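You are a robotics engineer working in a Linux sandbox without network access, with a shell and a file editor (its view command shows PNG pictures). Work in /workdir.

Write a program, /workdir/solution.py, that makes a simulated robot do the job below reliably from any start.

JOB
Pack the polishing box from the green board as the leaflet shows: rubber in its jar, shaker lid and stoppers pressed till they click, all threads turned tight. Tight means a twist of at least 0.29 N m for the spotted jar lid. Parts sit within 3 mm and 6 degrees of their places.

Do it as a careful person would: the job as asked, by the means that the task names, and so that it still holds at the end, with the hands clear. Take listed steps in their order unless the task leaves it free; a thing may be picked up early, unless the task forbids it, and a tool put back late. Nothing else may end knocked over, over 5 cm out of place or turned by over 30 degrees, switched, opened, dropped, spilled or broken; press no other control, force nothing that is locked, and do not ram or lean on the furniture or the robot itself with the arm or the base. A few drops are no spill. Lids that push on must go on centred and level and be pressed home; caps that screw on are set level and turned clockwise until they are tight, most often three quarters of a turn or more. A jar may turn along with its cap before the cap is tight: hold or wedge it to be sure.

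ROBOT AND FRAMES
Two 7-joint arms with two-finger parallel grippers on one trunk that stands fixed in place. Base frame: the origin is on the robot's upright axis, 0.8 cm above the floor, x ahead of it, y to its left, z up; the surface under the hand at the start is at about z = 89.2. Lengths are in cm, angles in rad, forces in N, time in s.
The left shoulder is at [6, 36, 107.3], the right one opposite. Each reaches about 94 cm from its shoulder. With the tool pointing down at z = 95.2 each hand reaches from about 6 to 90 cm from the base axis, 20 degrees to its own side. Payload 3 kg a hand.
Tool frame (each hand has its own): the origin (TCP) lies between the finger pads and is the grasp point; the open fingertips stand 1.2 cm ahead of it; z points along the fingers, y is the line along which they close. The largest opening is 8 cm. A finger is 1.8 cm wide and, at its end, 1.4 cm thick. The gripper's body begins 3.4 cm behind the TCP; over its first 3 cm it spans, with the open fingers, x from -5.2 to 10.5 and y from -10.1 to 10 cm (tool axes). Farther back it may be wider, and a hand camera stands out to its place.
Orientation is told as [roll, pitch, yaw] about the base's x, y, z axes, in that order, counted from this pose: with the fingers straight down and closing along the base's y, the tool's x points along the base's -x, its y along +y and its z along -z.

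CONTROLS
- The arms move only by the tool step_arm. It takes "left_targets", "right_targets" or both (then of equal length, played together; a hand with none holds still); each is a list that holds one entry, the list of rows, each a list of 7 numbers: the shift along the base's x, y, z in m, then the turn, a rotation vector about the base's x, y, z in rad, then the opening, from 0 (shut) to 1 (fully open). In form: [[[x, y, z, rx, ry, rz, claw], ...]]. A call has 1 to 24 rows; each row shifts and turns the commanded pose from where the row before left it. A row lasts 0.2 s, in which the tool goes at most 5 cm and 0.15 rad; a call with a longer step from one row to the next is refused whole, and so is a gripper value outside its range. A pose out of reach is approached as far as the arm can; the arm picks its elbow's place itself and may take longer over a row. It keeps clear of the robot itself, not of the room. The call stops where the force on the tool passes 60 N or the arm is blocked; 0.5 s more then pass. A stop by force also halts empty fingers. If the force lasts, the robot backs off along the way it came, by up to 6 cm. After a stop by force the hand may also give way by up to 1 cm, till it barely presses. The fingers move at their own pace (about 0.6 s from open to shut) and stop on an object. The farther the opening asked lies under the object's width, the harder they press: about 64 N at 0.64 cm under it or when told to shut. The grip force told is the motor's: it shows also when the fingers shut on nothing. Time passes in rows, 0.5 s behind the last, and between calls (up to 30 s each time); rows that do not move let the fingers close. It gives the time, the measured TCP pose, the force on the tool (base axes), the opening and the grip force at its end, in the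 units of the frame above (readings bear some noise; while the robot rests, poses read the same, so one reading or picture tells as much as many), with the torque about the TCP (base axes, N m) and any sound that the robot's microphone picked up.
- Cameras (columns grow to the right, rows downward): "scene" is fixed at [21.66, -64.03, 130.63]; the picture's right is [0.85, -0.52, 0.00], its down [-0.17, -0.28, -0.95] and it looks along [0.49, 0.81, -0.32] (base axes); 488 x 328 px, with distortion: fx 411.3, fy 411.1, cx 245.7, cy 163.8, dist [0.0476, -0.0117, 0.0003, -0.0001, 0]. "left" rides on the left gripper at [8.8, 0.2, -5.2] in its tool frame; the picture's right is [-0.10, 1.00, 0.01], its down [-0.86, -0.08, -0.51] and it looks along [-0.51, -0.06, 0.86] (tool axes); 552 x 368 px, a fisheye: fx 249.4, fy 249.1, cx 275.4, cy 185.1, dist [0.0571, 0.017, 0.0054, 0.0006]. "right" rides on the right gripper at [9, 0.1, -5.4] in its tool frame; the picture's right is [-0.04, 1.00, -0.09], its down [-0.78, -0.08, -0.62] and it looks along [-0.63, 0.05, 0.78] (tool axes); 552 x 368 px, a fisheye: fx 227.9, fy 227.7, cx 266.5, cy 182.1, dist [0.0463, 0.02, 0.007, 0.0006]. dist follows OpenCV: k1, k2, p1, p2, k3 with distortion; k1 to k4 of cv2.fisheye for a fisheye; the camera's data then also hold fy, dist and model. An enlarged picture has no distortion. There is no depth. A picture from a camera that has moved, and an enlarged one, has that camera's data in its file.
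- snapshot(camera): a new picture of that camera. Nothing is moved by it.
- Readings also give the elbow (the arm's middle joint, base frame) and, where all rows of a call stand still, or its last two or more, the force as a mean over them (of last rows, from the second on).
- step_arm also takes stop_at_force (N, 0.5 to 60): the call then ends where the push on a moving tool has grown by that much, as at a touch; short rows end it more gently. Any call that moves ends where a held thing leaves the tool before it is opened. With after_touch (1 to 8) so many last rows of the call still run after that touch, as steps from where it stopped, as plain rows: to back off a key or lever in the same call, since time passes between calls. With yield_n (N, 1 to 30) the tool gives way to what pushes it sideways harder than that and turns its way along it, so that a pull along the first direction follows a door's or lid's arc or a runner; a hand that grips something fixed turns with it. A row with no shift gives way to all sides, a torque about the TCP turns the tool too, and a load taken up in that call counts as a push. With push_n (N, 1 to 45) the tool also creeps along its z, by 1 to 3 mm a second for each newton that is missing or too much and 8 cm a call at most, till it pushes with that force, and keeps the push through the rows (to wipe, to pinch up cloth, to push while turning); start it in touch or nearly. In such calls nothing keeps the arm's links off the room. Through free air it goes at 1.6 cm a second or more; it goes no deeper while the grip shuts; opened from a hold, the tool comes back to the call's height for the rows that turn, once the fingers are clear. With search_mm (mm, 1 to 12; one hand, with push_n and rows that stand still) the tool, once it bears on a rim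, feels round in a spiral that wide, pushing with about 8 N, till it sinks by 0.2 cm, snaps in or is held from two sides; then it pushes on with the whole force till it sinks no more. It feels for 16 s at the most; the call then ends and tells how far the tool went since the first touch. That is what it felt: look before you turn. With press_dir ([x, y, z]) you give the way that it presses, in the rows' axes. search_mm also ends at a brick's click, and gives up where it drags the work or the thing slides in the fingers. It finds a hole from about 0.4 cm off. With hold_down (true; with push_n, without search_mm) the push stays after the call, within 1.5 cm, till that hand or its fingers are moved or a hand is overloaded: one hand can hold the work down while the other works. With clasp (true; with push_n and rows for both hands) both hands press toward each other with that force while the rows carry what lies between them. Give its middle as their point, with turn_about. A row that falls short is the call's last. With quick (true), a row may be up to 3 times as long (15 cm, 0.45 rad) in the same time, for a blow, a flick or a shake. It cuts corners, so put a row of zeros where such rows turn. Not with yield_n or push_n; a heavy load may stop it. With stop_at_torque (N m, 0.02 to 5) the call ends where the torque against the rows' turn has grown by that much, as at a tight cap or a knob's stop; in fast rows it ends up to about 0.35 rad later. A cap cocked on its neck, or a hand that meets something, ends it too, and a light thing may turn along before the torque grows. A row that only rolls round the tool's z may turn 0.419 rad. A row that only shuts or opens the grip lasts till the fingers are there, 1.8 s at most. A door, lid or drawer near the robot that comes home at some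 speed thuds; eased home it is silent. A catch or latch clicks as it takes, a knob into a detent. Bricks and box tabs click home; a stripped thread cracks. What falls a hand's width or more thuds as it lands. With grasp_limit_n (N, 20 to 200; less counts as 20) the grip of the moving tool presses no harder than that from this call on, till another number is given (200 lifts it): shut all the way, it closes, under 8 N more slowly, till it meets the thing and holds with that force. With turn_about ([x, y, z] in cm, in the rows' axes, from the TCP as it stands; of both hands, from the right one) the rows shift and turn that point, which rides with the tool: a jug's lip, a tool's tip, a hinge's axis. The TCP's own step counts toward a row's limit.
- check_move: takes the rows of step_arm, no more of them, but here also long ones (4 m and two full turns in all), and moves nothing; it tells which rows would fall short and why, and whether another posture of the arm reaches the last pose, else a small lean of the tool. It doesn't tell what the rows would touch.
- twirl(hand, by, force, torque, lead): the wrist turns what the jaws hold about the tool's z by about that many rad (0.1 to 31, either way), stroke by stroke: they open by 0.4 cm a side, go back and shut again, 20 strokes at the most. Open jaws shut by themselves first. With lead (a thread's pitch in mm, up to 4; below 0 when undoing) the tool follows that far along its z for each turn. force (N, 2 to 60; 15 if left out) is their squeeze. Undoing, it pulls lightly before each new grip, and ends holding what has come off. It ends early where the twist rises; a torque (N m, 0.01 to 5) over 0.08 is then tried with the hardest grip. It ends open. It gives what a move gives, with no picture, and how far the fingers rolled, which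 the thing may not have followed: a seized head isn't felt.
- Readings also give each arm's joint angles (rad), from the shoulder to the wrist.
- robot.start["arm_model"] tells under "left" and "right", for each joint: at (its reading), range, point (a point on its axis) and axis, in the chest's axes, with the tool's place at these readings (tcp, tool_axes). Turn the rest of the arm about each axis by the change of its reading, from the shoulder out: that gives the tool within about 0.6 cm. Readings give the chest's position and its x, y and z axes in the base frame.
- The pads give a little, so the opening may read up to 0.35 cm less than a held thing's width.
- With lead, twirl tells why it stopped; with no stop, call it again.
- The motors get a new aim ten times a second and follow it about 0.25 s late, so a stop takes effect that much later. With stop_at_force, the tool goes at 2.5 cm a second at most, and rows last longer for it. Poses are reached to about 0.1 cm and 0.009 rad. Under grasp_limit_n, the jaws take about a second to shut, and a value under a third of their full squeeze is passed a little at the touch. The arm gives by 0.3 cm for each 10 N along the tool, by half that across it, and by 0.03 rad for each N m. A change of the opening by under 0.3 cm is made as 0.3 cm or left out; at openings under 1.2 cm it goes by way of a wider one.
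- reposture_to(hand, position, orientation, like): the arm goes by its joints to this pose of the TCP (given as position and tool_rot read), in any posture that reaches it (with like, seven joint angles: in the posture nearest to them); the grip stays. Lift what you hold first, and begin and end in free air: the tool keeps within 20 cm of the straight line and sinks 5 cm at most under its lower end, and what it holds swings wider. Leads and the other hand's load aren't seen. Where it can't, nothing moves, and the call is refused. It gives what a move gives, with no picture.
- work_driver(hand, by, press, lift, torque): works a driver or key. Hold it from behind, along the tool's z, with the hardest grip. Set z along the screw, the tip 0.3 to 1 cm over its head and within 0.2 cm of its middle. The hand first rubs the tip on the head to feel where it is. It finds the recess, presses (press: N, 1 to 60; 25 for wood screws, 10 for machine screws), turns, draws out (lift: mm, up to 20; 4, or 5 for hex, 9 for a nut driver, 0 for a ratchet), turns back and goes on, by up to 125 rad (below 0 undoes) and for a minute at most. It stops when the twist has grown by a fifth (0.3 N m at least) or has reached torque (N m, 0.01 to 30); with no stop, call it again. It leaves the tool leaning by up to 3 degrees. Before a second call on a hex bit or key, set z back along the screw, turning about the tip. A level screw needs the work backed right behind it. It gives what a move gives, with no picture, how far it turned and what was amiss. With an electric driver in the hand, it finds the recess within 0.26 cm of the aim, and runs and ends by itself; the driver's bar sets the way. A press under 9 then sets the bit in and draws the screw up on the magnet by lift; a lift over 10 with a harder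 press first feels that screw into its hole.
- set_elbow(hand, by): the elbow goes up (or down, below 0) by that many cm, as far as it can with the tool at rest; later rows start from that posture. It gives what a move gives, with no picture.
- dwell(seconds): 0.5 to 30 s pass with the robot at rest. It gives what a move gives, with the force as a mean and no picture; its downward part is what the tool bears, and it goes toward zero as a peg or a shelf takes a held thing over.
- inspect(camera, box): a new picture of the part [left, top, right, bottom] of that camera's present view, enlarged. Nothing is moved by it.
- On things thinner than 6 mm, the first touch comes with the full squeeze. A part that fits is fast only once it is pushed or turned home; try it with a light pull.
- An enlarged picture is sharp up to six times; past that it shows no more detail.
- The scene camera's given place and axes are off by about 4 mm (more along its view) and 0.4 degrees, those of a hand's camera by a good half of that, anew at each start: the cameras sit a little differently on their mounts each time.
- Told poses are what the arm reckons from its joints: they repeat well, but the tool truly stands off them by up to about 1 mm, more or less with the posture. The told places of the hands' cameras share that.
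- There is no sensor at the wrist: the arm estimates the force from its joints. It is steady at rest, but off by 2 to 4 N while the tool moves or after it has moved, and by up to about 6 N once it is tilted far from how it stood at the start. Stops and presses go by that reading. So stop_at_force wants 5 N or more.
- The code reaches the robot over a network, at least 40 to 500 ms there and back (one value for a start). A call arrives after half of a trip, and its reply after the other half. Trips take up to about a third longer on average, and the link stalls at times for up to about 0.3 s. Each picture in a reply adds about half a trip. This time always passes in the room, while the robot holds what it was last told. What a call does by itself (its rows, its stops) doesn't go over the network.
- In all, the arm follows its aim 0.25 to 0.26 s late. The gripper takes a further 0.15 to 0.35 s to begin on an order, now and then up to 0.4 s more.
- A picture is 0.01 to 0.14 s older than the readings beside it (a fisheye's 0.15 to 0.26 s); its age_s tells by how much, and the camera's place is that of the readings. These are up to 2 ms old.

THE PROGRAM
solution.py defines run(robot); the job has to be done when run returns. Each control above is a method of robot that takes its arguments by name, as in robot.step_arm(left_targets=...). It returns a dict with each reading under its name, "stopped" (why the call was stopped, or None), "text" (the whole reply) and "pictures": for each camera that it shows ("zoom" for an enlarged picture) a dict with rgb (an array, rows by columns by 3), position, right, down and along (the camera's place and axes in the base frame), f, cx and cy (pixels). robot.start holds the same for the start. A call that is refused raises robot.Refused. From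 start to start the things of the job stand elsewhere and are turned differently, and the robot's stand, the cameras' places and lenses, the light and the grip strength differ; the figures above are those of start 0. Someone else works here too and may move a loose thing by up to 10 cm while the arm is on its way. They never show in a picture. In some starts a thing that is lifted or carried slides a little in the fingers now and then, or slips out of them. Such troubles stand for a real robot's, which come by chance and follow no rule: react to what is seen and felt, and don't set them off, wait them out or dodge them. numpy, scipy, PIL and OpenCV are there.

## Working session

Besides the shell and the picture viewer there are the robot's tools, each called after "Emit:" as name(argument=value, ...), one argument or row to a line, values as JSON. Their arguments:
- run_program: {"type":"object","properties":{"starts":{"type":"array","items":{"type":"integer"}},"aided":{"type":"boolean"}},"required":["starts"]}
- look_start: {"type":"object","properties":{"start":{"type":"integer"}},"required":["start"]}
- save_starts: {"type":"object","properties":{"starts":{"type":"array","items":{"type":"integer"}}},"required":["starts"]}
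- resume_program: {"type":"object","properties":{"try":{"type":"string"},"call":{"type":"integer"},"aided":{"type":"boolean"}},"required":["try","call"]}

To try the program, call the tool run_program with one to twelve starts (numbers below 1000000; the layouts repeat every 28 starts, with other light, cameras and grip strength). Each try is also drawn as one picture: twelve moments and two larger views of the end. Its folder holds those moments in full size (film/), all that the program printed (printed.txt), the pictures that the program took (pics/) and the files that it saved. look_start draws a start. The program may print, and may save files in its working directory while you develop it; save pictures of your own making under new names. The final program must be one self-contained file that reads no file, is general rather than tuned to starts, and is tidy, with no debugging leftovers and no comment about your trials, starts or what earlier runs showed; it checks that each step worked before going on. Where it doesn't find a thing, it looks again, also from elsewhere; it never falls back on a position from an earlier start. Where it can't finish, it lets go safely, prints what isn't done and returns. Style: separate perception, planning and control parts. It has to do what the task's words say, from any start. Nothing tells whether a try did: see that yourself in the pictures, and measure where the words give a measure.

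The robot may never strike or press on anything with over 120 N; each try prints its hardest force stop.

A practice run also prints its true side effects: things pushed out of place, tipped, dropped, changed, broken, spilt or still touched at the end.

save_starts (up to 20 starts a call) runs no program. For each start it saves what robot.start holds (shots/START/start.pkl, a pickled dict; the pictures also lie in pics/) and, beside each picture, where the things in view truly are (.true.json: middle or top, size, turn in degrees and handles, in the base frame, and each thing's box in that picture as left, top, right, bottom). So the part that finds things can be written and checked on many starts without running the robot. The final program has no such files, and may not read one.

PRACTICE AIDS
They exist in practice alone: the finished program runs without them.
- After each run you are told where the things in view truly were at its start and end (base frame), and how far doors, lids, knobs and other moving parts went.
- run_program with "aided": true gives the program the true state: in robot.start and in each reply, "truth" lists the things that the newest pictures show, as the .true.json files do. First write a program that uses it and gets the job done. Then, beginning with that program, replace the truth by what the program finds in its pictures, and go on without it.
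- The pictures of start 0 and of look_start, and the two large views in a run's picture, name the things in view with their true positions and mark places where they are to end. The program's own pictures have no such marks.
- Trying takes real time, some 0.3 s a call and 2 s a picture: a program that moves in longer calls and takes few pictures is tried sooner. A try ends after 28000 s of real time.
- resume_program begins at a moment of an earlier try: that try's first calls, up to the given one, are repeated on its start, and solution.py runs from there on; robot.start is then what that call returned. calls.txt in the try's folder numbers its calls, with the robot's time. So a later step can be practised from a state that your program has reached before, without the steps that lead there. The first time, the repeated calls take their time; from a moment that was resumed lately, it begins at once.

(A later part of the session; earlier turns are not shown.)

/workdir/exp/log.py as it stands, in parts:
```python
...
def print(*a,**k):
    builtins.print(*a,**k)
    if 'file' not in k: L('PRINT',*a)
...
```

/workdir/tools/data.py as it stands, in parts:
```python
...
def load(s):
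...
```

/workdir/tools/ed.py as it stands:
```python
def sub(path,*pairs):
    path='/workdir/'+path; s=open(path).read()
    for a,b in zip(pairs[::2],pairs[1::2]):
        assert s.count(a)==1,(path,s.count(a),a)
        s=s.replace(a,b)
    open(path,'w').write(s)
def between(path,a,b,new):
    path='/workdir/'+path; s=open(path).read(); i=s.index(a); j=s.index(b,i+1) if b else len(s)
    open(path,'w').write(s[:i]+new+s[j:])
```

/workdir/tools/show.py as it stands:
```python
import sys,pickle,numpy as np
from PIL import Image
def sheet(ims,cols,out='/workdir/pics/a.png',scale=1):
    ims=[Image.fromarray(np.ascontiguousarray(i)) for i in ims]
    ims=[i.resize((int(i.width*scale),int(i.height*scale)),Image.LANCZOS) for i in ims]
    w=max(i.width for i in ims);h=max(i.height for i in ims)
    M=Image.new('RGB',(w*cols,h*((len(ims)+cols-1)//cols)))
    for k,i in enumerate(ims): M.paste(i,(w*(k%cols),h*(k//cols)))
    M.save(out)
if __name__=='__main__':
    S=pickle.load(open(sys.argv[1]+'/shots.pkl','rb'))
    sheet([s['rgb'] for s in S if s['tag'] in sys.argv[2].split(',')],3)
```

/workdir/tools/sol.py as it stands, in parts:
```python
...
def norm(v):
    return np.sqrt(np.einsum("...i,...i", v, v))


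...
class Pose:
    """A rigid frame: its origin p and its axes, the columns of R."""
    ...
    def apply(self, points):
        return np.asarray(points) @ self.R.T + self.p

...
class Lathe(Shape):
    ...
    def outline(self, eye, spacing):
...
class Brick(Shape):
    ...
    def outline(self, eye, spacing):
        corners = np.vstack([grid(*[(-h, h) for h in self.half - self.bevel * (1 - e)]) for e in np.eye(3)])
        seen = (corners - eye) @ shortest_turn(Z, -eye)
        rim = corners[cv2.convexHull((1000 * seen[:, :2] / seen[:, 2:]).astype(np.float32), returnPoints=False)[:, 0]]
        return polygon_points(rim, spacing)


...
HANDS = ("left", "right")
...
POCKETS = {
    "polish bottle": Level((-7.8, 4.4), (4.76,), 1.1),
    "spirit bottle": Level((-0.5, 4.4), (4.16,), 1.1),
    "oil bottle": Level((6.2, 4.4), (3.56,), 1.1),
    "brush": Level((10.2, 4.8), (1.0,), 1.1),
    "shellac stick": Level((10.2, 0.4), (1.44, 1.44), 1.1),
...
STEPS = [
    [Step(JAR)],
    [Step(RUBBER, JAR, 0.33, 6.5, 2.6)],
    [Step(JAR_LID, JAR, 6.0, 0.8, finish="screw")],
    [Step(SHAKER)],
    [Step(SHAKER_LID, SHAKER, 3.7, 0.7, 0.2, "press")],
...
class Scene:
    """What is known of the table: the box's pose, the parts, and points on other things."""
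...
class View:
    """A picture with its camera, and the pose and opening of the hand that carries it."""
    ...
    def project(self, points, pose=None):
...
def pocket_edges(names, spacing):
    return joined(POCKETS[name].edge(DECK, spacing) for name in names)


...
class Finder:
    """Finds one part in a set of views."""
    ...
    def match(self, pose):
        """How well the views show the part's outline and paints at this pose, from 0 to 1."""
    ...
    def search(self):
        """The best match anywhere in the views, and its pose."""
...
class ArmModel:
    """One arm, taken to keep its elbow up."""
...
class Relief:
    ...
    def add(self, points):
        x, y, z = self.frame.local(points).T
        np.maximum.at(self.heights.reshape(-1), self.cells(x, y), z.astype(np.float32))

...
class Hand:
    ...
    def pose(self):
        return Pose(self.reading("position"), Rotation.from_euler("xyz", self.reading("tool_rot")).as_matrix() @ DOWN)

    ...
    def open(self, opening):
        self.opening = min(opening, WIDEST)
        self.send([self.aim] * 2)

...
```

```bash
cd /workdir && f=runs/017_start2/log.txt; grep -A15 "< survey" $f | cut -c1-200; grep -A14 "> press" $f | head -34 | cut -c1-330; tail -1 $f
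```

```text
< survey box [63.57, -0.12, 90.65] -100.4 true [([63.6, -0.1, 93.1], -100.0)] clutter 5237
spirit bottle: [66.0, -29.18, 95.56] tilt 0 err [0.1, -0.08, 0.06] true tilt 0
oil bottle: [61.88, -18.73, 95.58] tilt 0 err [0.18, -0.03, 0.08] true tilt 0
polish bottle: [69.37, -22.03, 95.53] tilt 0 err [0.07, -0.03, 0.03] true tilt 0
spotted jar lid: [72.04, 24.09, 91.35] tilt 0 err [0.04, -0.01, 0.05] true tilt 0
cork block: [49.77, -29.16, 92.37] tilt 15 err [0.07, 0.14, -0.03] true tilt 14
shellac stick: [56.0, -17.21, 91.32] tilt 90 err [0.1, 0.09, 0.02] true tilt 90
shaker: [68.38, 15.34, 92.82] tilt 0 err [-0.02, 0.04, 0.02] true tilt 0
jar: [67.95, 34.49, 92.83] tilt 0 err [-0.05, -0.01, 0.03] true tilt 0
shaker lid: [82.62, 26.4, 90.43] tilt 18 err [0.02, 0.0, -0.17] true tilt 21
brush: [59.09, 29.31, 96.85] tilt 0 err [-0.01, 0.01, 0.05] true tilt 0
rubber: [63.79, 23.05, 93.35] tilt 0 err [0.19, 0.05, -0.05] true tilt 0
stopper: [55.42, -25.58, 91.74] tilt 0 err [0.02, 0.02, 0.04] true tilt 0
stopper: [45.18, -14.04, 90.49] tilt 90 err [0.18, 0.16, -0.01] true tilt 92
stopper: [48.75, -4.96, 90.57] tilt 0 err [0.25, 0.14, 0.07] true tilt 0
> advance =========== ['jar'] call 70 t 172 cpu 43
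 > press shaker lid: [59.49, 0.94, 97.2] tilt 0 err [-0.11, -0.16, -0.4] true tilt 0
  292 720s l24 [38.87, 49.79, 122.21] [0.0, 0.01, -0.11] F [0.0, 1.0, 0.0] Mz -0.08 w 4.8  
  293 722s l2 [37.86, 51.93, 122.22] [0.01, 0.0, 0.0] F [1.0, 2.0, 2.0] Mz 0.06 w 4.8  
  295 728s r24 [58.58, -1.08, 106.16] [0.0, 0.0, 1.34] F [0.0, 0.0, 0.0] Mz -0.04 w 0.0  
  296 730s r5 [59.43, 0.99, 100.58] [0.0, 0.0, 1.4] F [1.0, 0.0, 0.0] Mz 0.13 w 0.0  
  297 731s r2 [59.5, 0.99, 100.5] [0.0, 0.0, 1.4] F [1.0, 0.0, 0.0] Mz -0.02 w 0.0  
  298 733s r2 [59.51, 0.96, 100.55] [0.0, 0.0, 1.39] F [1.0, 0.0, 0.0] Mz 0.01 w 0.0  
  299 734s r2 [59.51, 0.96, 100.55] [0.0, 0.0, 1.39] F [1.0, 0.0, 0.0] Mz 0.01 w 0.0  
  300 735s r2 [59.42, 0.9, 100.5] [0.0, 0.0, 1.4] F [1.0, 0.0, 0.0] Mz 0.04 w 0.0  
  301 738s r13 [59.46, 0.91, 99.36] [0.0, 0.0, 1.4] F [0.0, 0.0, 2.0] Mz 0.09 w 0.0 {'stop_at_force': 6.0} stopped in row 9 (right hand): the force on the tool changed by as much as was asked; the commanded pose now lies on the row's line, as far along as the tool got
  302 740s r4 [59.48, 0.95, 99.27] [-0.01, -0.01, 1.4] F [-3.0, -3.0, 24.0] Mz 0.05 w 0.0 {'push_n': 25} 
  303 742s r4 [59.53, 0.97, 99.17] [-0.02, -0.01, 1.4] F [-9.0, -6.0, 44.0] Mz 0.0 w 0.0 {'push_n': 45.0} heard: snap shaker lid@[59.7, 1.1, 97.4] y128.0 t0
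  304 743s r4 [59.55, 0.99, 99.17] [-0.02, -0.01, 1.4] F [-7.0, -5.0, 44.0] Mz -0.01 w 0.0 {'push_n': 45.0}  shaker@[59.7, 1.2, 95.4] y50.0 t0
  305 745s r2 [59.55, 0.99, 99.16] [-0.02, -0.01, 1.4] F [-7.0, -5.0, 46.0] Mz -0.01 w 0.0  
  306 746s r2 [59.56, 1.0, 99.16] [-0.02, -0.01, 1.39] F [-8.0, -6.0, 49.0] Mz -0.02 w 0.0  
--
 > press stopper: [69.3, 6.76, 101.65] tilt 0 err [-0.2, -0.04, -0.25] true tilt 0
  694 1720s l15 [69.36, 6.77, 105.54] [0.0, 0.0, -1.23] F [0.0, 0.0, 0.0] Mz 0.06 w 0.0  
  695 1722s l2 [69.29, 6.83, 105.57] [0.0, -0.01, -1.23] F [0.0, 0.0, -1.0] Mz -0.01 w 0.0  
  696 1723s l2 [69.31, 6.69, 105.56] [0.0, 0.0, -1.23] F [0.0, 1.0, 0.0] Mz 0.01 w 0.0  
  697 1724s l2 [69.28, 6.78, 105.58] [0.0, 0.01, -1.23] F [0.0, 1.0, 0.0] Mz 0.12 w 0.0  
  698 1726s l2 [69.33, 6.67, 105.45] [0.0, -0.01, -1.23] F [0.0, 1.0, 0.0] Mz 0.04 w 0.0  
  699 1729s l13 [69.33, 6.72, 104.2] [0.0, 0.0, -1.23] F [-1.0, 0.0, 2.0] Mz 0.09 w 0.0 {'stop_at_force': 6.0} stopped in row 10 (left hand): the force on the tool changed by as much as was asked; the commanded pose now lies on the row's line, as far along as the tool got
  700 1730s l4 [69.29, 6.69, 104.06] [0.01, -0.01, -1.23] F [-2.0, 1.0, 22.0] Mz 0.1 w 0.0 {'push_n': 25} heard: snap stopper0@[69.5, 6.8, 101.7] y81.0 t0
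  701 1732s l4 [69.29, 6.65, 104.04] [0.01, -0.01, -1.23] F [-4.0, 4.0, 44.0] Mz 0.08 w 0.0 {'push_n': 45.0} 
  702 1734s l4 [69.3, 6.64, 104.04] [0.01, -0.01, -1.23] F [-4.0, 4.0, 45.0] Mz 0.09 w 0.0 {'push_n': 45.0} 
  703 1735s l2 [69.31, 6.62, 104.03] [0.02, -0.01, -1.23] F [-4.0, 4.0, 47.0] Mz 0.09 w 0.0  
  704 1737s l2 [69.32, 6.62, 104.03] [0.02, -0.01, -1.23] F [-5.0, 5.0, 49.0] Mz 0.1 w 0.0  
  705 1738s l2 [69.32, 6.61, 104.02] [0.02, -0.01, -1.23] F [-5.0, 5.0, 51.0] Mz 0.1 w 0.0  
  706 1739s l2 [69.33, 6.61, 104.02] [0.02, -0.01, -1.23] F [-5.0, 5.0, 53.0] Mz 0.1 w 0.0  
  707 1741s l5 [69.31, 6.69, 104.18] [0.0, 0.0, -1.23] F [0.0, 0.0, 2.0] Mz 0.02 w 0.0  
--
 > press stopper: [67.99, -0.42, 101.65] tilt 0 err [-0.21, -0.12, -0.25] true tilt 0
  732 1808s l24 [40.33, 47.81, 121.53] [-0.01, -0.01, -0.11] F [0.0, 0.0, 0.0] Mz 0.01 w 3.94  
END 827 2033.1 cpu 119.032252981
```

```bash
cd /workdir && f=runs/017_start2/log.txt; grep -E "> advance|> run|< lower|< confirm|! |< screw|< press" $f | cut -c1-190; grep -i -c click $f; grep -ioh "sound[^|]*" runs/017*/log.txt | sort | uniq -c
```

```text
> advance =========== ['jar'] call 70 t 172 cpu 43
 > run jar: [67.95, 34.49, 92.83] tilt 0 err [-0.05, -0.01, 0.03] true tilt 0 left leans [8, 8] w 5.0 at [0.05, 0.0, 3.55] cost 0.9 to [61.13, 7.65, 96.25] SEAT
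  < lower True left -0.06
 < confirm 1.26 jar: [61.15, 7.73, 96.16] tilt 0 err [0.05, 0.03, -0.04] true tilt 0
> advance =========== ['rubber'] call 96 t 221 cpu 44
 > run rubber: [63.79, 23.05, 93.35] tilt 0 err [0.19, 0.05, -0.05] true tilt 0 left leans [0, 0] w 2.76 at [0.0, 0.0, 2.95] cost 3.8 to [61.13, 7.65, 95.88] SEAT
  < lower True left 1.75
 < confirm 0.16 rubber: [61.16, 7.7, 95.85] tilt 0 err [0.16, -0.2, -0.15] true tilt 0
> advance =========== ['spotted jar lid'] call 121 t 268 cpu 47
 > run spotted jar lid: [72.04, 24.09, 91.35] tilt 0 err [0.04, -0.01, 0.05] true tilt 0 left leans [0, 0] w 5.5 at [0.0, 0.0, 0.95] cost 1.8 to [61.13, 7.65, 99.55] SEAT
  < lower True left 0.16
 < confirm 1.08 spotted jar lid: [61.09, 7.88, 99.77] tilt 1 err [-0.01, 0.18, 0.17] true tilt 0
 < screw True spotted jar lid: [61.13, 7.65, 99.55] tilt 0 err [-0.07, -0.15, 0.25] true tilt 0
> advance =========== ['shaker'] call 198 t 429 cpu 49
 > run shaker: [68.38, 15.34, 92.82] tilt 0 err [-0.02, 0.04, 0.02] true tilt 0 left leans [22, 23] w 3.5 at [0.13, 0.0, 1.87] cost 1.6 to [59.49, 0.94, 95.15] SEAT
  < lower False left 0.53
  < lower False left 0.36
  < lower True left 0.24
 < confirm 0.79 shaker: [59.55, 0.97, 95.16] tilt 0 err [-0.05, -0.03, -0.24] true tilt 0
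> advance =========== ['shaker lid'] call 256 t 649 cpu 51
 > run shaker lid: [82.62, 26.4, 90.43] tilt 18 err [-0.08, -0.1, -0.17] true tilt 21 left leans [-11, -15] w 3.7 at [-0.09, 0.0, 1.21] cost 2.9 to [59.49, 0.94, 97.2] SEAT
   ! take the shaker lid has shifted
  ! run the shaker lid has shifted
> advance =========== ['shaker lid'] call 261 t 660 cpu 52
 > run shaker lid: [82.68, 26.53, 90.59] tilt 22 err [-0.02, 0.03, -0.01] true tilt 21 left leans [-17, -15] w 3.7 at [-0.09, 0.0, 1.21] cost 3.5 to [59.49, 0.94, 97.2] SEAT
  < lower True left 0.39
 < confirm 0.76 shaker lid: [59.56, 1.02, 97.38] tilt 0 err [-0.04, -0.08, -0.22] true tilt 0
 < press False shaker lid: [59.49, 0.94, 97.2] tilt 0 err [-0.21, -0.16, -0.3] true tilt 0
> advance =========== ['shellac stick'] call 308 t 749 cpu 54
 > run stopper: [55.42, -25.58, 91.74] tilt 0 err [0.02, -0.08, 0.04] true tilt 0 right leans [7, 8] w 2.1 at [0.05, 0.0, 0.85] cost 1.1 to [46.5, 12.16, 90.55] rest
  < lower True left -0.18
> advance =========== ['shellac stick'] call 347 t 831 cpu 64
 > run cork block: [49.77, -29.16, 92.37] tilt 15 err [0.07, 0.14, -0.03] true tilt 14 right leans [4, 15] w 2.6 at [0.09, 0.0, 2.24] cost 0.7 to [47.94, 20.03, 91.65] rest
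  < lower True left 0.00
> advance =========== ['shellac stick'] call 385 t 914 cpu 72
 > run shellac stick: [56.0, -17.21, 91.32] tilt 90 err [0.0, -0.01, 0.02] true tilt 90 right leans [45, -45] w 1.3 at [-1.2, 0.0, 3.25] cost 5.4 to [62.13, -10.22, 94.75] SEAT
  < lower False left 0.34
  < lower False left 0.26
  < lower False left 0.27
   < lower True left -0.22
  ! run the shellac stick did not go into its place
> advance =========== ['shellac stick'] call 477 t 1216 cpu 79
 > run shellac stick: [44.55, 1.36, 90.09] tilt 90 err [0.05, -0.04, -0.01] true tilt 90 right leans [45, -45] w 1.3 at [-1.2, 0.0, 3.25] cost 3.6 to [62.13, -10.22, 94.75] SEAT
  < lower True left 0.18
 < confirm 0.41 shellac stick: [62.1, -10.07, 94.99] tilt 1 err [-0.2, -0.07, -0.21] true tilt 180
> advance =========== ['cork block'] call 510 t 1334 cpu 83
 > run cork block: [47.85, 20.05, 91.66] tilt 0 err [0.05, 0.05, 0.06] true tilt 0 right leans [0, 0] w 2.6 at [0.0, 0.0, 2.25] cost 0.7 to [57.94, -6.41, 95.15] SEAT
  < lower False left 0.37
  < lower True left 0.05
 < confirm 0.28 cork block: [57.96, -6.41, 95.08] tilt 0 err [-0.24, -0.11, -0.12] true tilt 0
> advance =========== ['polish bottle', 'spirit bottle', 'oil bottle'] call 558 t 1456 cpu 85
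 > run polish bottle: [69.37, -22.03, 95.53] tilt 0 err [-0.03, -0.03, 0.03] true tilt 0 right leans [-7, -8] w 2.06 at [-0.05, 0.0, 4.9] cost 0.9 to [69.3, 6.76, 96.65] SEAT
  ! run the right arm stopped on its way
> advance =========== ['polish bottle', 'spirit bottle', 'oil bottle'] call 581 t 1493 cpu 90
 > run polish bottle: [68.52, -20.83, 95.52] tilt 0 err [0.02, -0.03, 0.02] true tilt 0 right leans [-7, -8] w 2.06 at [-0.05, 0.0, 4.9] cost 0.9 to [69.3, 6.76, 96.65] SEAT
  < lower True left 0.18
 < confirm 0.66 polish bottle: [69.36, 6.85, 96.83] tilt 0 err [-0.04, -0.05, 0.13] true tilt 0
> advance =========== ['spirit bottle', 'oil bottle'] call 607 t 1542 cpu 92
 > run spirit bottle: [66.0, -29.18, 95.56] tilt 0 err [0.0, -0.08, 0.06] true tilt 0 right leans [0, 0] w 2.06 at [0.0, 0.0, 4.9] cost 0.8 to [67.99, -0.42, 96.65] SEAT
  < lower True left 0.16
 < confirm 0.67 spirit bottle: [68.19, -0.32, 96.82] tilt 1 err [-0.01, -0.12, 0.12] true tilt 0
> advance =========== ['oil bottle'] call 636 t 1595 cpu 93
 > run oil bottle: [61.88, -18.73, 95.58] tilt 0 err [-0.02, -0.03, 0.08] true tilt 0 right leans [7, 8] w 2.06 at [0.05, 0.0, 4.9] cost 0.8 to [66.78, -7.01, 96.65] SEAT
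  < lower True left 0.15
 < confirm 0.62 oil bottle: [66.91, -6.92, 96.86] tilt 1 err [-0.09, -0.12, 0.16] true tilt 0
> advance =========== ['stopper of the polish bottle', 'stopper of the spirit bottle', 'stopper of the oil bottle'] call 658 t 1634 cpu 95
 > run stopper: [46.32, 12.1, 90.53] tilt 0 err [0.02, 0.0, 0.03] true tilt 0 left leans [7, 8] w 2.1 at [0.05, 0.0, 0.85] cost 1.5 to [69.3, 6.76, 101.65] SEAT
  < lower True left 0.31
 < confirm 0.98 stopper: [69.42, 6.85, 101.84] tilt 0 err [-0.08, 0.05, -0.06] true tilt 0
 < press False stopper: [69.3, 6.76, 101.65] tilt 0 err [-0.2, -0.04, -0.15] true tilt 0
> advance =========== ['stopper of the spirit bottle', 'stopper of the oil bottle'] call 707 t 1741 cpu 98
 > run stopper: [48.75, -4.96, 90.57] tilt 0 err [0.25, 0.14, 0.07] true tilt 0 left leans [0, 0] w 2.1 at [0.0, 0.0, 1.55] cost 1.8 to [67.99, -0.42, 101.65] SEAT
  < lower True left 0.13
 < confirm 0.73 stopper: [68.22, -0.35, 101.75] tilt 0 err [0.02, -0.05, -0.15] true tilt 0
 < press False stopper: [67.99, -0.42, 101.65] tilt 0 err [-0.31, -0.22, -0.15] true tilt 0
> advance =========== ['stopper of the oil bottle'] call 748 t 1837 cpu 101
 > run stopper: [45.18, -14.04, 90.49] tilt 90 err [0.18, 0.16, -0.01] true tilt 92 left leans [-23, 68] w 2.1 at [0.72, 0.0, 1.33] cost 4.1 to [66.78, -7.01, 101.65] SEAT
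  < lower True left 0.56
 < confirm 0.99 stopper: [66.99, -6.87, 101.81] tilt 0 err [-0.01, 0.03, -0.09] true tilt 0
 < press False stopper: [66.78, -7.01, 101.65] tilt 0 err [-0.22, -0.21, -0.15] true tilt 1
> advance =========== ['brush'] call 797 t 1966 cpu 117
 > run brush: [59.09, 29.31, 96.85] tilt 0 err [-0.21, -0.09, 0.05] true tilt 0 left leans [-7, -8] w 1.33 at [-0.05, 0.0, 3.0] cost 0.8 to [66.45, -11.01, 97.95] SEAT
  < lower True left 0.23
 < confirm 0.81 brush: [66.71, -10.92, 97.98] tilt 0 err [0.01, -0.02, -0.12] true tilt 0
0
```

```bash
cd /workdir && cat > tools/lg.py <<'EOF'
"""lg.py RUN a b : compact log between calls a and b"""
import sys,re,glob
d=glob.glob(f'/workdir/runs/{sys.argv[1]}')[0]; a,b=int(sys.argv[2]),int(sys.argv[3]); n=0; full=len(sys.argv)>4
for l in open(d+'/log.txt'):
    m=re.match(r' *(\d+) ',l)
    if m: n=int(m[1])
    if a<=n<=b:
        l=l.strip()
        for p,q in ((r"stopped in row (\d+) \(\w+ hand\): the force on the tool changed by as much as was asked","TOUCH@\\1"),(r"; the commanded pose now lies on the row's line, as far along as the tool got",""),(r"\{'stop_at_force': 6.0\}","sf"),(r"stopped in row \d+ \(\w+ hand\): ",""),(r"\.0\b",""),(", ",","),("'",""),(r"the \w+ tool went since the first touch","went"),("true tilt","tt"),(r" \d+s "," "),(r"; the commanded pose[^|]*","")): l=re.sub(p,q,l)
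        if not full:
            if re.match(r'\d+ inspect$',l) or re.match(r'\d+ [lr]2 .* w [\d.]+$',l): continue
            l=re.sub(r' Mz \S+','',l)
        print(l[:250])
EOF
python3 tools/lg.py 017_start2 205 256; echo; python3 tools/lg.py 017_start2 560 570
```

```text
210 l14 [68.45,15.55,94.66] [0,0.39,0.87] F [0,1,0] w 5.38 sf
211 l3 [68.46,15.56,94.68] [0,0.39,0.87] F [-1,1,0] w 3.12 {grasp_limit_n: 25}
< take shaker: [68.41,15.34,92.81] tilt 0 err [0.01,-0.06,-0.09] tt 0
212 l10 [68.46,15.54,101.16] [0,0.39,0.87] F [-1,0,-1] w 3.12   shaker@[68.4,15.4,99.3] y127 t0
< regard shaker: [68.29,15.35,99.46] tilt 6 err [-0.11,-0.05,0.16] tt 0 match 1.07
214 l23 [59.65,0.6,101.59] [0.01,0.49,-0.87] F [-2,3,-1] w 3.12   shaker@[59.4,0.9,99.8] y27 t6
< regard shaker: [59.36,0.97,99.99] tilt 1 err [-0.04,0.07,0.29] tt 6 match 1.06
< sighted_place [-0.01,0.07,0]
216 l5 [59.78,0.63,99.98] [0.01,0.51,-0.87] F [-1,4,0] w 3.12   shaker@[59.5,0.9,98.2] y27 t7
< regard shaker: [59.48,1.01,98.32] tilt 1 err [-0.02,0.11,0.22] tt 7 match 0.96
< sighted_place [-0.01,0.06,0]
> lower [59.77,0.63,96.77]
221 l20 [59.85,0.63,97.42] [0.01,0.5,-0.87] F [-1,4,1] w 3.12 sf TOUCH@15 shaker@[59.6,0.9,95.6] y27 t6
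222 l4 [59.63,0.89,97.26] [0,0.49,-0.83] F [-2,2,6] w 3.12 {push_n: 12,search_mm: 4} went: [-0.22,0.26,-0.16] shaker@[59.4,1.1,95.4] y31 t0
223 l7 [59.62,0.87,97.26] [0,0.5,-0.83] F [-2,2,-1] w 3.12 sf TOUCH@3
224 l4 [59.84,0.84,97.25] [-0.01,0.51,-0.77] F [-7,8,8] w 3.12 {push_n: 12,search_mm: 4} went: [0.18,-0.09,0] shaker@[59.6,1,95.5] y36 t1
225 l7 [59.85,0.75,97.26] [-0.01,0.51,-0.76] F [-4,4,0] w 3.12 sf TOUCH@4
226 l4 [59.83,1.07,97.3] [-0.05,0.5,-0.82] F [-7,-5,6] w 3.12 {push_n: 12,search_mm: 4} went: [-0.02,0.33,0.03] shaker@[59.6,1.2,95.5] y35 t2
< lower False left 0.53
227 l9 [60.16,1.57,100.1] [-0.04,0.51,-0.81] F [-2,4,-2] w 3.12   jar@[61.3,7.9,96.2] y-108 t0 shaker@[59.9,1.7,98.3] y35 t2
< regard shaker: [59.88,1.77,98.44] tilt 4 err [-0.02,0.07,0.14] tt 2 match 1.08
< sighted_place [0.04,0.18,0]
229 l3 [59.84,0.69,99.99] [0.01,0.57,-0.78] F [-2,4,-2] w 3.12   shaker@[59.6,1,98.2] y35 t3
231 l2 [59.82,0.83,100.01] [0.01,0.58,-0.78] F [-2,3,-2] w 3.12   shaker@[59.5,1.1,98.3] y35 t3
232 l2 [59.84,0.74,99.97] [0.01,0.57,-0.78] F [-2,2,-2] w 3.12   shaker@[59.6,1,98.2] y35 t3
< regard shaker: [59.55,1.03,98.28] tilt 0 err [-0.05,0.03,0.08] tt 3 match 1.04
< sighted_place [0.05,0.15,0]
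235 l2 [59.81,0.84,100.03] [0.01,0.57,-0.78] F [-2,2,-2] w 3.12   shaker@[59.5,1.1,98.3] y35 t3
236 l2 [59.86,0.76,100] [0,0.56,-0.78] F [-2,2,-2] w 3.12   shaker@[59.6,1,98.2] y35 t2
237 l2 [59.83,0.84,100.06] [0.01,0.57,-0.78] F [-2,1,-2] w 3.12   shaker@[59.5,1.1,98.3] y35 t3
> lower [59.83,0.8,96.84]
238 l20 [59.81,0.82,97.31] [0.01,0.57,-0.78] F [-2,4,0] w 3.12 sf TOUCH@17 shaker@[59.5,1.1,95.5] y35 t3
239 l4 [59.81,1.03,97.23] [-0.01,0.57,-0.75] F [-7,-5,7] w 3.12 {push_n: 12,search_mm: 4} went: [0.02,0.21,-0.07]
240 l6 [59.81,1.03,97.23] [-0.01,0.57,-0.75] F [-1,4,0] w 3.12 sf TOUCH@4 rubber@[61.3,8,96] y34 t0 shaker@[59.6,1.2,95.5] y38 t0
241 l4 [60.04,0.93,97.21] [-0.02,0.58,-0.68] F [-9,3,6] w 3.12 {push_n: 12,search_mm: 4} went: [0.21,-0.06,0.01]
242 l6 [60.03,0.93,97.21] [-0.02,0.57,-0.68] F [-5,2,0] w 3.12 sf TOUCH@4
243 l4 [59.9,1.12,97.2] [-0.03,0.58,-0.62] F [-1,4,9] w 3.12 {push_n: 12,search_mm: 4} went: [-0.14,0.15,-0.01] fitted polishing box@[63.7,0.1,93.1] y-100 t0
< lower False left 0.36
244 l9 [59.71,0.97,100.19] [-0.04,0.58,-0.62] F [-3,2,-1] w 3.12   shaker@[59.4,1.1,98.5] y47 t2
< regard shaker: [59.41,1.09,98.43] tilt 2 err [0.01,-0.01,-0.07] tt 2 match 0.95
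< sighted_place [0.03,0.19,0]
246 l2 [59.82,0.9,100.16] [0.01,0.59,-0.59] F [-2,2,-1] w 3.12   shaker@[59.6,1.1,98.4] y47 t1
247 l2 [59.77,1.01,100.03] [0.01,0.58,-0.6] F [-2,3,-1] w 3.12   shaker@[59.5,1.2,98.3] y47 t1
> lower [59.81,0.94,96.91]
250 l21 [59.78,0.96,97.19] [0.01,0.59,-0.59] F [-1,3,1] w 3.12 sf TOUCH@18 shaker@[59.5,1.2,95.5] y47 t1
251 l4 [59.94,1.01,97.16] [0,0.6,-0.55] F [-3,6,9] w 3.12 {push_n: 12,search_mm: 4} went: [0.14,0.06,-0.03]
252 l5 [59.94,1.02,97.15] [0,0.59,-0.55] F [-1,2,0] w 3.12 sf TOUCH@4
< lower True left 0.24
253 l2 [59.82,0.89,97.18] [-0.01,0.6,-0.55] F [-2,2,-1] w 3.72   shaker@[59.6,1,95.4] y50 t0
254 l3 [59.84,0.92,99.16] [-0.01,0.6,-0.55] F [-2,4,-1] w 3.72
255 l4 [59.49,1.14,106.46] [-0.01,0.6,-0.55] F [-2,2,-2] w 3.72
< run shaker: [59.49,0.94,95.15] tilt 0 err [-0.11,-0.06,-0.25] tt 0
< confirm 0.79 shaker: [59.55,0.97,95.16] tilt 0 err [-0.05,-0.03,-0.24] tt 0
> advance =========== [shaker lid] call 256 t 649 cpu 51
> run shaker lid: [82.62,26.4,90.43] tilt 18 err [-0.08,-0.1,-0.17] tt 21 left leans [-11,-15] w 3.7 at [-0.09,0,1.21] cost 2.9 to [59.49,0.94,97.2] SEAT

560 r11 [69.44,-22.12,106.34] [0,-0.13,2.09] F [1,0,1] w 5.04
562 r4 [69.47,-22.12,102.84] [0,-0.13,2.09] F [1,0,2] w 5.04
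568 r14 [69.4,-22.08,100.36] [0,-0.13,2.09] F [1,1,2] w 5.04 sf
569 r3 [69.38,-22.03,100.38] [0,-0.14,2.09] F [1,0,2] w 1.99 {grasp_limit_n: 45}
< take polish bottle: [69.41,-22.02,95.56] tilt 0 err [0.01,-0.02,-0.04] tt 0
570 r4 [69.36,-22.03,101.67] [0,-0.14,2.09] F [1,-1,0] w 1.99   polish bottle@[69.4,-22,96.9] y177 t0
```

```bash
cd /workdir && for s in 0 1 2; do sed -n '/> screw/,/< screw/p' runs/017_start$s/log.txt | grep push_n | python3 -c "
import sys,re,numpy as np
o=[]
for l in sys.stdin:
    F=eval(re.search(r'F (\[.*?\])',l)[1]); o.append(f\"{float(re.search(r'Mz (\S+)',l)[1]):.2f}/{np.hypot(*F[:2]):.0f}\"+(' ||' if F[2]<12 else '*' if F[2]<30 else ''))
print(' '.join(o))"; echo; done; grep -oh "heard: [a-z ,]*" runs/017*/log.txt | cut -d' ' -f1-2| sort | uniq -c
```

```text
0.07/4* 0.12/2* 0.08/4* 0.02/2* 0.13/2* -0.04/1* 0.01/3* 0.00/3* -0.07/3* 0.02/4* 0.14/3* 0.11/3* 0.06/5* -0.03/4* 0.02/6* 0.01/5* -0.10/4* 0.25/12 0.27/14 0.34/13 0.03/0 || 0.32/8 0.29/7 0.19/8 0.17/9 0.26/7 0.20/6 0.18/6 0.22/5 0.22/6 0.34/5 0.28/7 0.23/8 0.25/12 0.23/10 0.28/12 0.28/11 0.28/14 0.22/13 0.21/16 0.23/12 -0.11/4 || 0.25/7 0.24/7 0.08/4 0.18/5 0.30/9 0.11/6 0.22/7 0.22/5 0.09/6 0.21/8 0.21/9 0.12/11 0.40/11 0.16/10 0.25/14 0.40/14 0.34/12 0.38/15 0.44/18 0.36/17 0.05/8 || 0.27/5 0.16/4 0.17/4 0.18/3 0.09/2 0.16/3 0.12/3 0.21/4 0.24/3 0.31/5 0.17/6 0.23/7 0.38/6 0.32/10 0.20/9 0.25/12 0.22/12 0.40/16 0.43/16 0.38/14 0.06/9 || 0.07/6 0.16/3 0.17/3 0.20/3 0.21/2 0.19/4 0.23/3 0.09/2 0.17/0 0.17/0 0.06/1 0.19/1 0.21/2 0.22/5 0.32/11 0.28/13 0.31/14 0.28/15 0.36/18 0.45/17 0.10/8 || 0.28/3 0.35/1 0.21/2 0.19/4 0.26/4 0.18/3 0.14/4 0.11/6 0.17/5 0.04/1 0.08/2 0.15/2 0.24/2 0.32/5 0.35/8 0.26/11 0.33/11 0.45/16 0.42/15 0.31/15 -0.02/8 ||

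0.07/6* 0.09/5* 0.19/4* 0.12/6* 0.03/5* 0.06/2* 0.04/5* 0.01/3* 0.14/4* 0.12/4* 0.09/4* 0.01/3* 0.03/4* 0.12/3* 0.14/4* 0.11/2* 0.17/2* 0.26/8 0.25/8 0.32/9 0.12/1 || 0.41/10 0.24/12 0.25/9 0.37/8 0.35/8 0.26/7 0.27/4 0.18/4 0.26/5 0.32/3 0.21/1 0.13/1 0.29/0 0.15/1 0.43/3 0.44/3 0.07/4 0.31/5 0.35/4 0.25/4 0.05/11 || 0.32/4 0.30/6 0.30/4 0.23/1 0.28/1 0.21/2 0.25/1 0.20/2 0.25/2 0.33/2 0.26/4 0.43/4 0.15/6 0.27/6 0.30/8 0.25/10 0.34/9 0.25/11 0.29/11 0.45/12 0.23/12 || 0.28/7 0.31/8 0.29/7 0.37/10 0.43/11 0.25/11 0.26/16 0.46/16 0.44/23 0.36/21 0.27/22 0.35/21 0.42/19 0.18/20 0.43/18 0.33/18 0.28/16 0.47/12 0.37/9 0.23/7 0.10/7 || 0.15/7 0.38/6 0.42/4 0.29/9 0.32/5 0.29/9 0.28/9 0.12/6 0.22/10 0.28/7 0.34/9 0.25/6 0.26/5 0.11/3 0.23/3 0.40/5 0.31/6 0.28/8 0.40/10 0.38/11 0.12/11 || 0.46/7 0.43/11 0.17/10 0.40/12 0.34/13 0.42/13 0.39/20 0.33/20 0.40/24 0.32/21 0.33/22 0.32/22 0.44/22 0.25/21 0.36/20 0.42/19 0.25/19 0.33/14 0.15/11 0.30/6 0.15/4 ||

0.18/2* 0.07/4* 0.21/2* 0.07/1* 0.24/6* 0.08/4* 0.07/3* -0.15/2* -0.07/0* 0.02/1* 0.03/1* 0.13/2* 0.05/2* -0.03/3* -0.12/2* 0.00/2* 0.18/3* 0.20/8 0.19/8 0.53/9 0.12/2 || 0.51/12 0.23/11 0.33/9 0.47/10 0.08/1 ||

      5 heard: snap
```

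```bash
cd /workdir && cat > tools/ev.py <<'EOF'
import sys,pickle,glob,json,os
sys.path.insert(0,'/workdir/tools')
from sol import *
from show import sheet
from PIL import Image
cv2.setNumThreads(1); np.set_printoptions(precision=2,suppress=True,linewidth=200)
P=lambda x:x and Pose(*x)
ALLSTEPS=sum(STEPS,[])
def events(d):
    f=open(f'/workdir/runs/{d}/events.pkl','rb'); out=[]
    while True:
        try: e=pickle.load(f); e['run']=d; out.append(e)
        except EOFError: return out
def runs(*pats): return [os.path.basename(d) for p in pats for d in sorted(glob.glob(f'/workdir/runs/{p}*')) if os.path.exists(d+'/events.pkl')]
def scene_of(e):
    s=Scene(); s.box,s.leaflet=P(e['box']),P(e['leaflet'])
    for p,(a,b) in zip(s.parts,e['parts']): p.pose,p.packed=P(a),b
    if 'clutter' in e: s.clutter=e['clutter'].astype(float)
    return s
def view_of(e):
    b=f"/workdir/runs/{e['run']}/pics/{e['n']:03d}_zoom"; d=json.load(open(b+'.json')); d=d.get('camera',d) if 'position' not in d else d
    d['rgb']=np.array(Image.open(b+'.png').convert('RGB')); v=View(d,e['hand'],P(e['tool']),e['opening']); v.scale=e['scale']; v.pose=v.told*P(e['hands'][e['hand']][2]); return v
def true_of(e,part,near=None):
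    T=[t for n,t in e['truth'].items() if n.rstrip('012')==part.kind.name]
    return min(T,key=lambda t:norm((near if near is not None else part.pose.p)-t['centre']))
def draw(v,*items,gamma=.8):
    im=np.ascontiguousarray((255*(v.rgb/255.)**gamma).astype(np.uint8))
    for pts,c in items:
        for q in v.project(pts): cv2.circle(im,(int(q[0]*16),int(q[1]*16)),18,c,-1,cv2.LINE_AA,4)
    return im
def arms_of(d):
    st=pickle.load(open(f'/workdir/runs/{d}/start.pkl','rb')); return {h:ArmModel(st['arm_model'][h],np.array(st['chest position'])) for h in HANDS}
EOF
cat > /tmp/a.py <<'EOF'
from ev import *
for d in runs('017'):
    E=events(d); print({n[:9]:t['size'] for n,t in E[20]['truth'].items() if n in('jar','shaker','shaker lid','oil bottle','cork block','spotted jar lid')})
E=events('017_start2'); ims=[]; seen=set()
for e in E[::-1]:
    if e['kind']=='view' and 'regard' in e['stack'] and e['step'] is not None and e['part'] not in seen:
        seen.add(e['part']); s=scene_of(e); v=view_of(e); p=s.parts[e['part']]
        ims.append(draw(v,(Finder(s,p,[v]).outline(v,v.tool*P(e['held']))[0],(0,255,0)),(s.box.apply(pocket_edges(POCKETS,.5)[0]),(255,0,255))))
sheet(ims[::-1][:12],4,scale=.85)
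EOF
PYTHONPATH=tools python3 /tmp/a.py
```

```text
Traceback (most recent call last):
  File "/tmp/a.py", line 1, in <module>
    from ev import *
  File "/workdir/tools/ev.py", line 3, in <module>
    from sol import *
  File "/workdir/tools/sol.py", line 11, in <module>
    import cv2
ModuleNotFoundError: No module named 'cv2'
```

View /workdir/pics/a.png

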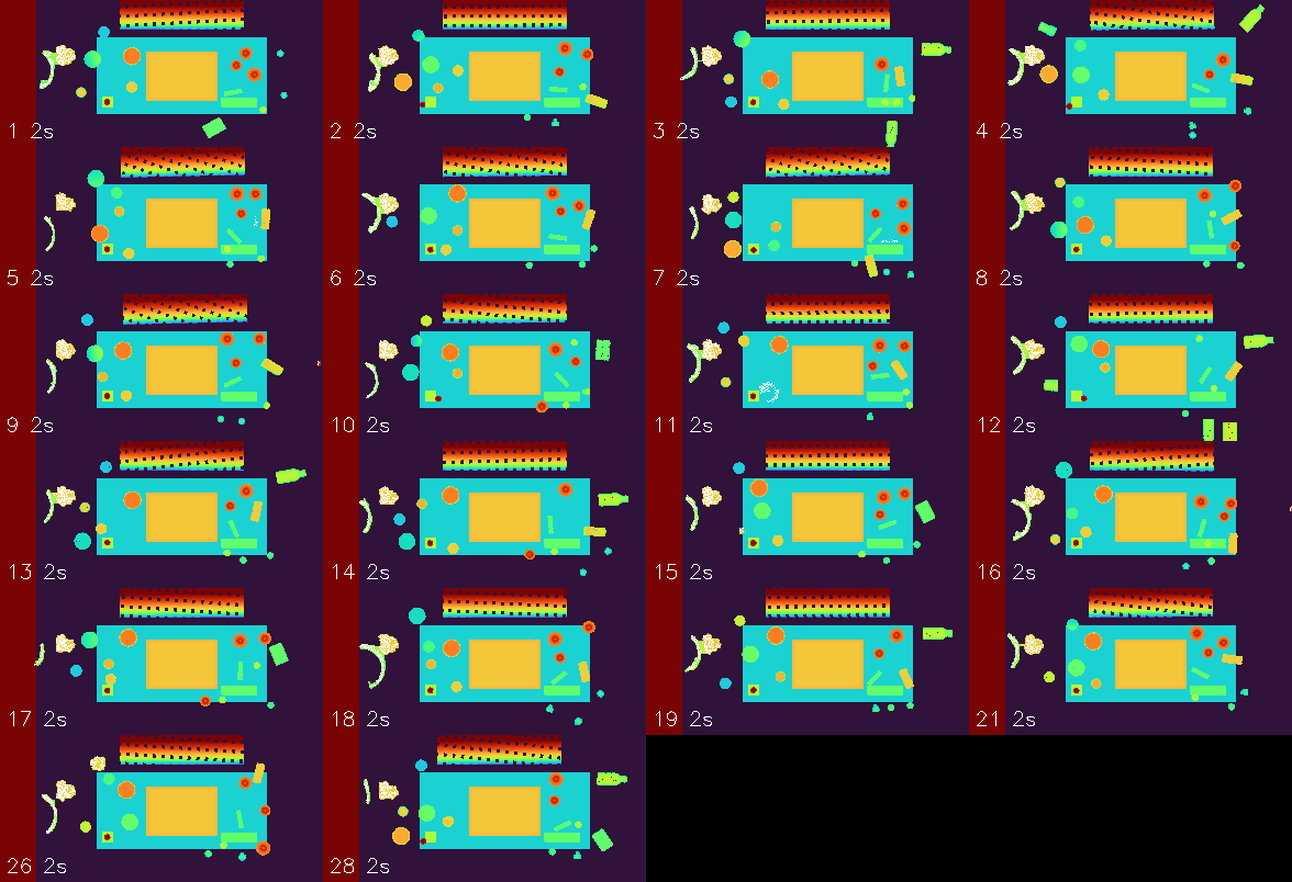

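```bash
cd /workdir && cat > py <<'EOF'
#!/bin/bash
export OMP_NUM_THREADS=1 OPENBLAS_NUM_THREADS=1 PYTHONPATH=$PYTHONPATH:/workdir/tools
exec python3 "$@"
EOF
chmod +x py; ./py /tmp/a.py
```

```text
{'oil bottl': [3.4, 3.4, 9.8], 'jar': [5.8, 5.8, 6.8], 'shaker': [3.5, 3.5, 4.4], 'cork bloc': [6.6, 2.6, 4.4], 'spotted j': [5.6, 5.6, 1.4], 'shaker li': [3.7, 3.7, 1.1]}
{'oil bottl': [3.4, 3.4, 9.8], 'jar': [5.8, 5.8, 6.8], 'shaker': [3.5, 3.5, 4.4], 'cork bloc': [6.6, 2.6, 4.4], 'spotted j': [5.6, 5.6, 1.4], 'shaker li': [3.7, 3.7, 1.1]}
{'oil bottl': [3.4, 3.4, 9.8], 'jar': [5.8, 5.8, 6.8], 'shaker': [3.5, 3.5, 4.4], 'cork bloc': [6.6, 2.6, 4.4], 'spotted j': [5.6, 5.6, 1.4], 'shaker li': [3.7, 3.7, 1.1]}Traceback (most recent call last):
  File "/tmp/a.py", line 7, in <module>
    seen.add(e['part']); s=scene_of(e); v=view_of(e); p=s.parts[e['part']]
                                          ~~~~~~~^^^
  File "/workdir/tools/ev.py", line 21, in view_of
    b=f"/workdir/runs/{e['run']}/pics/{e['n']:03d}_zoom"; d=json.load(open(b+'.json')); d=d.get('camera',d) if 'position' not in d else d
                                                                      ~~~~^^^^^^^^^^^
FileNotFoundError: [Errno 2] No such file or directory: '/workdir/runs/017_start2/pics/817_zoom.json'
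```

```bash
cd /workdir && ls runs/017_start2/pics | wc -l; ls runs/017_start2/pics | sed -n '1,6p;$p'; grep inspect runs/017_start2/calls.txt | sed -n '1,3p;$p'; grep inspect runs/017_start2/log.txt | sed -n '1,3p;$p' | cut -c1-50; grep -c inspect runs/017_start2/calls.txt; du -sh runs/017_start2; df -h /workdir | tail -1
```

```text
308
000_left.json
000_left.png
000_right.json
000_right.png
000_scene.json
000_scene.png
888_zoom.png
4 8.8 s inspect
9 23.3 s inspect
12 29.6 s inspect
825 2024.8 s inspect
 4 inspect
 9 inspect
 12 inspect
  825 inspect
151
68M	runs/017_start2
/dev/vda        252G  2.8G   79G   4% /
```

```bash
cd /workdir && ./py - <<'EOF'
from ed import *
sub('tools/ev.py','''        except EOFError: return out''','''        except EOFError: break
    V=[e for e in out if e['kind']=='view']; F=sorted(glob.glob(f'/workdir/runs/{d}/pics/*_zoom.png'),key=lambda f:int(os.path.basename(f).split('_')[0]))
    for e,f in zip(V[::-1],F[::-1]): e['file']=f[:-4]
    return out''','''b=f"/workdir/runs/{e['run']}/pics/{e['n']:03d}_zoom"''',"b=e['file']")
EOF
./py /tmp/a.py >/dev/null
```

```text
(no output)
```

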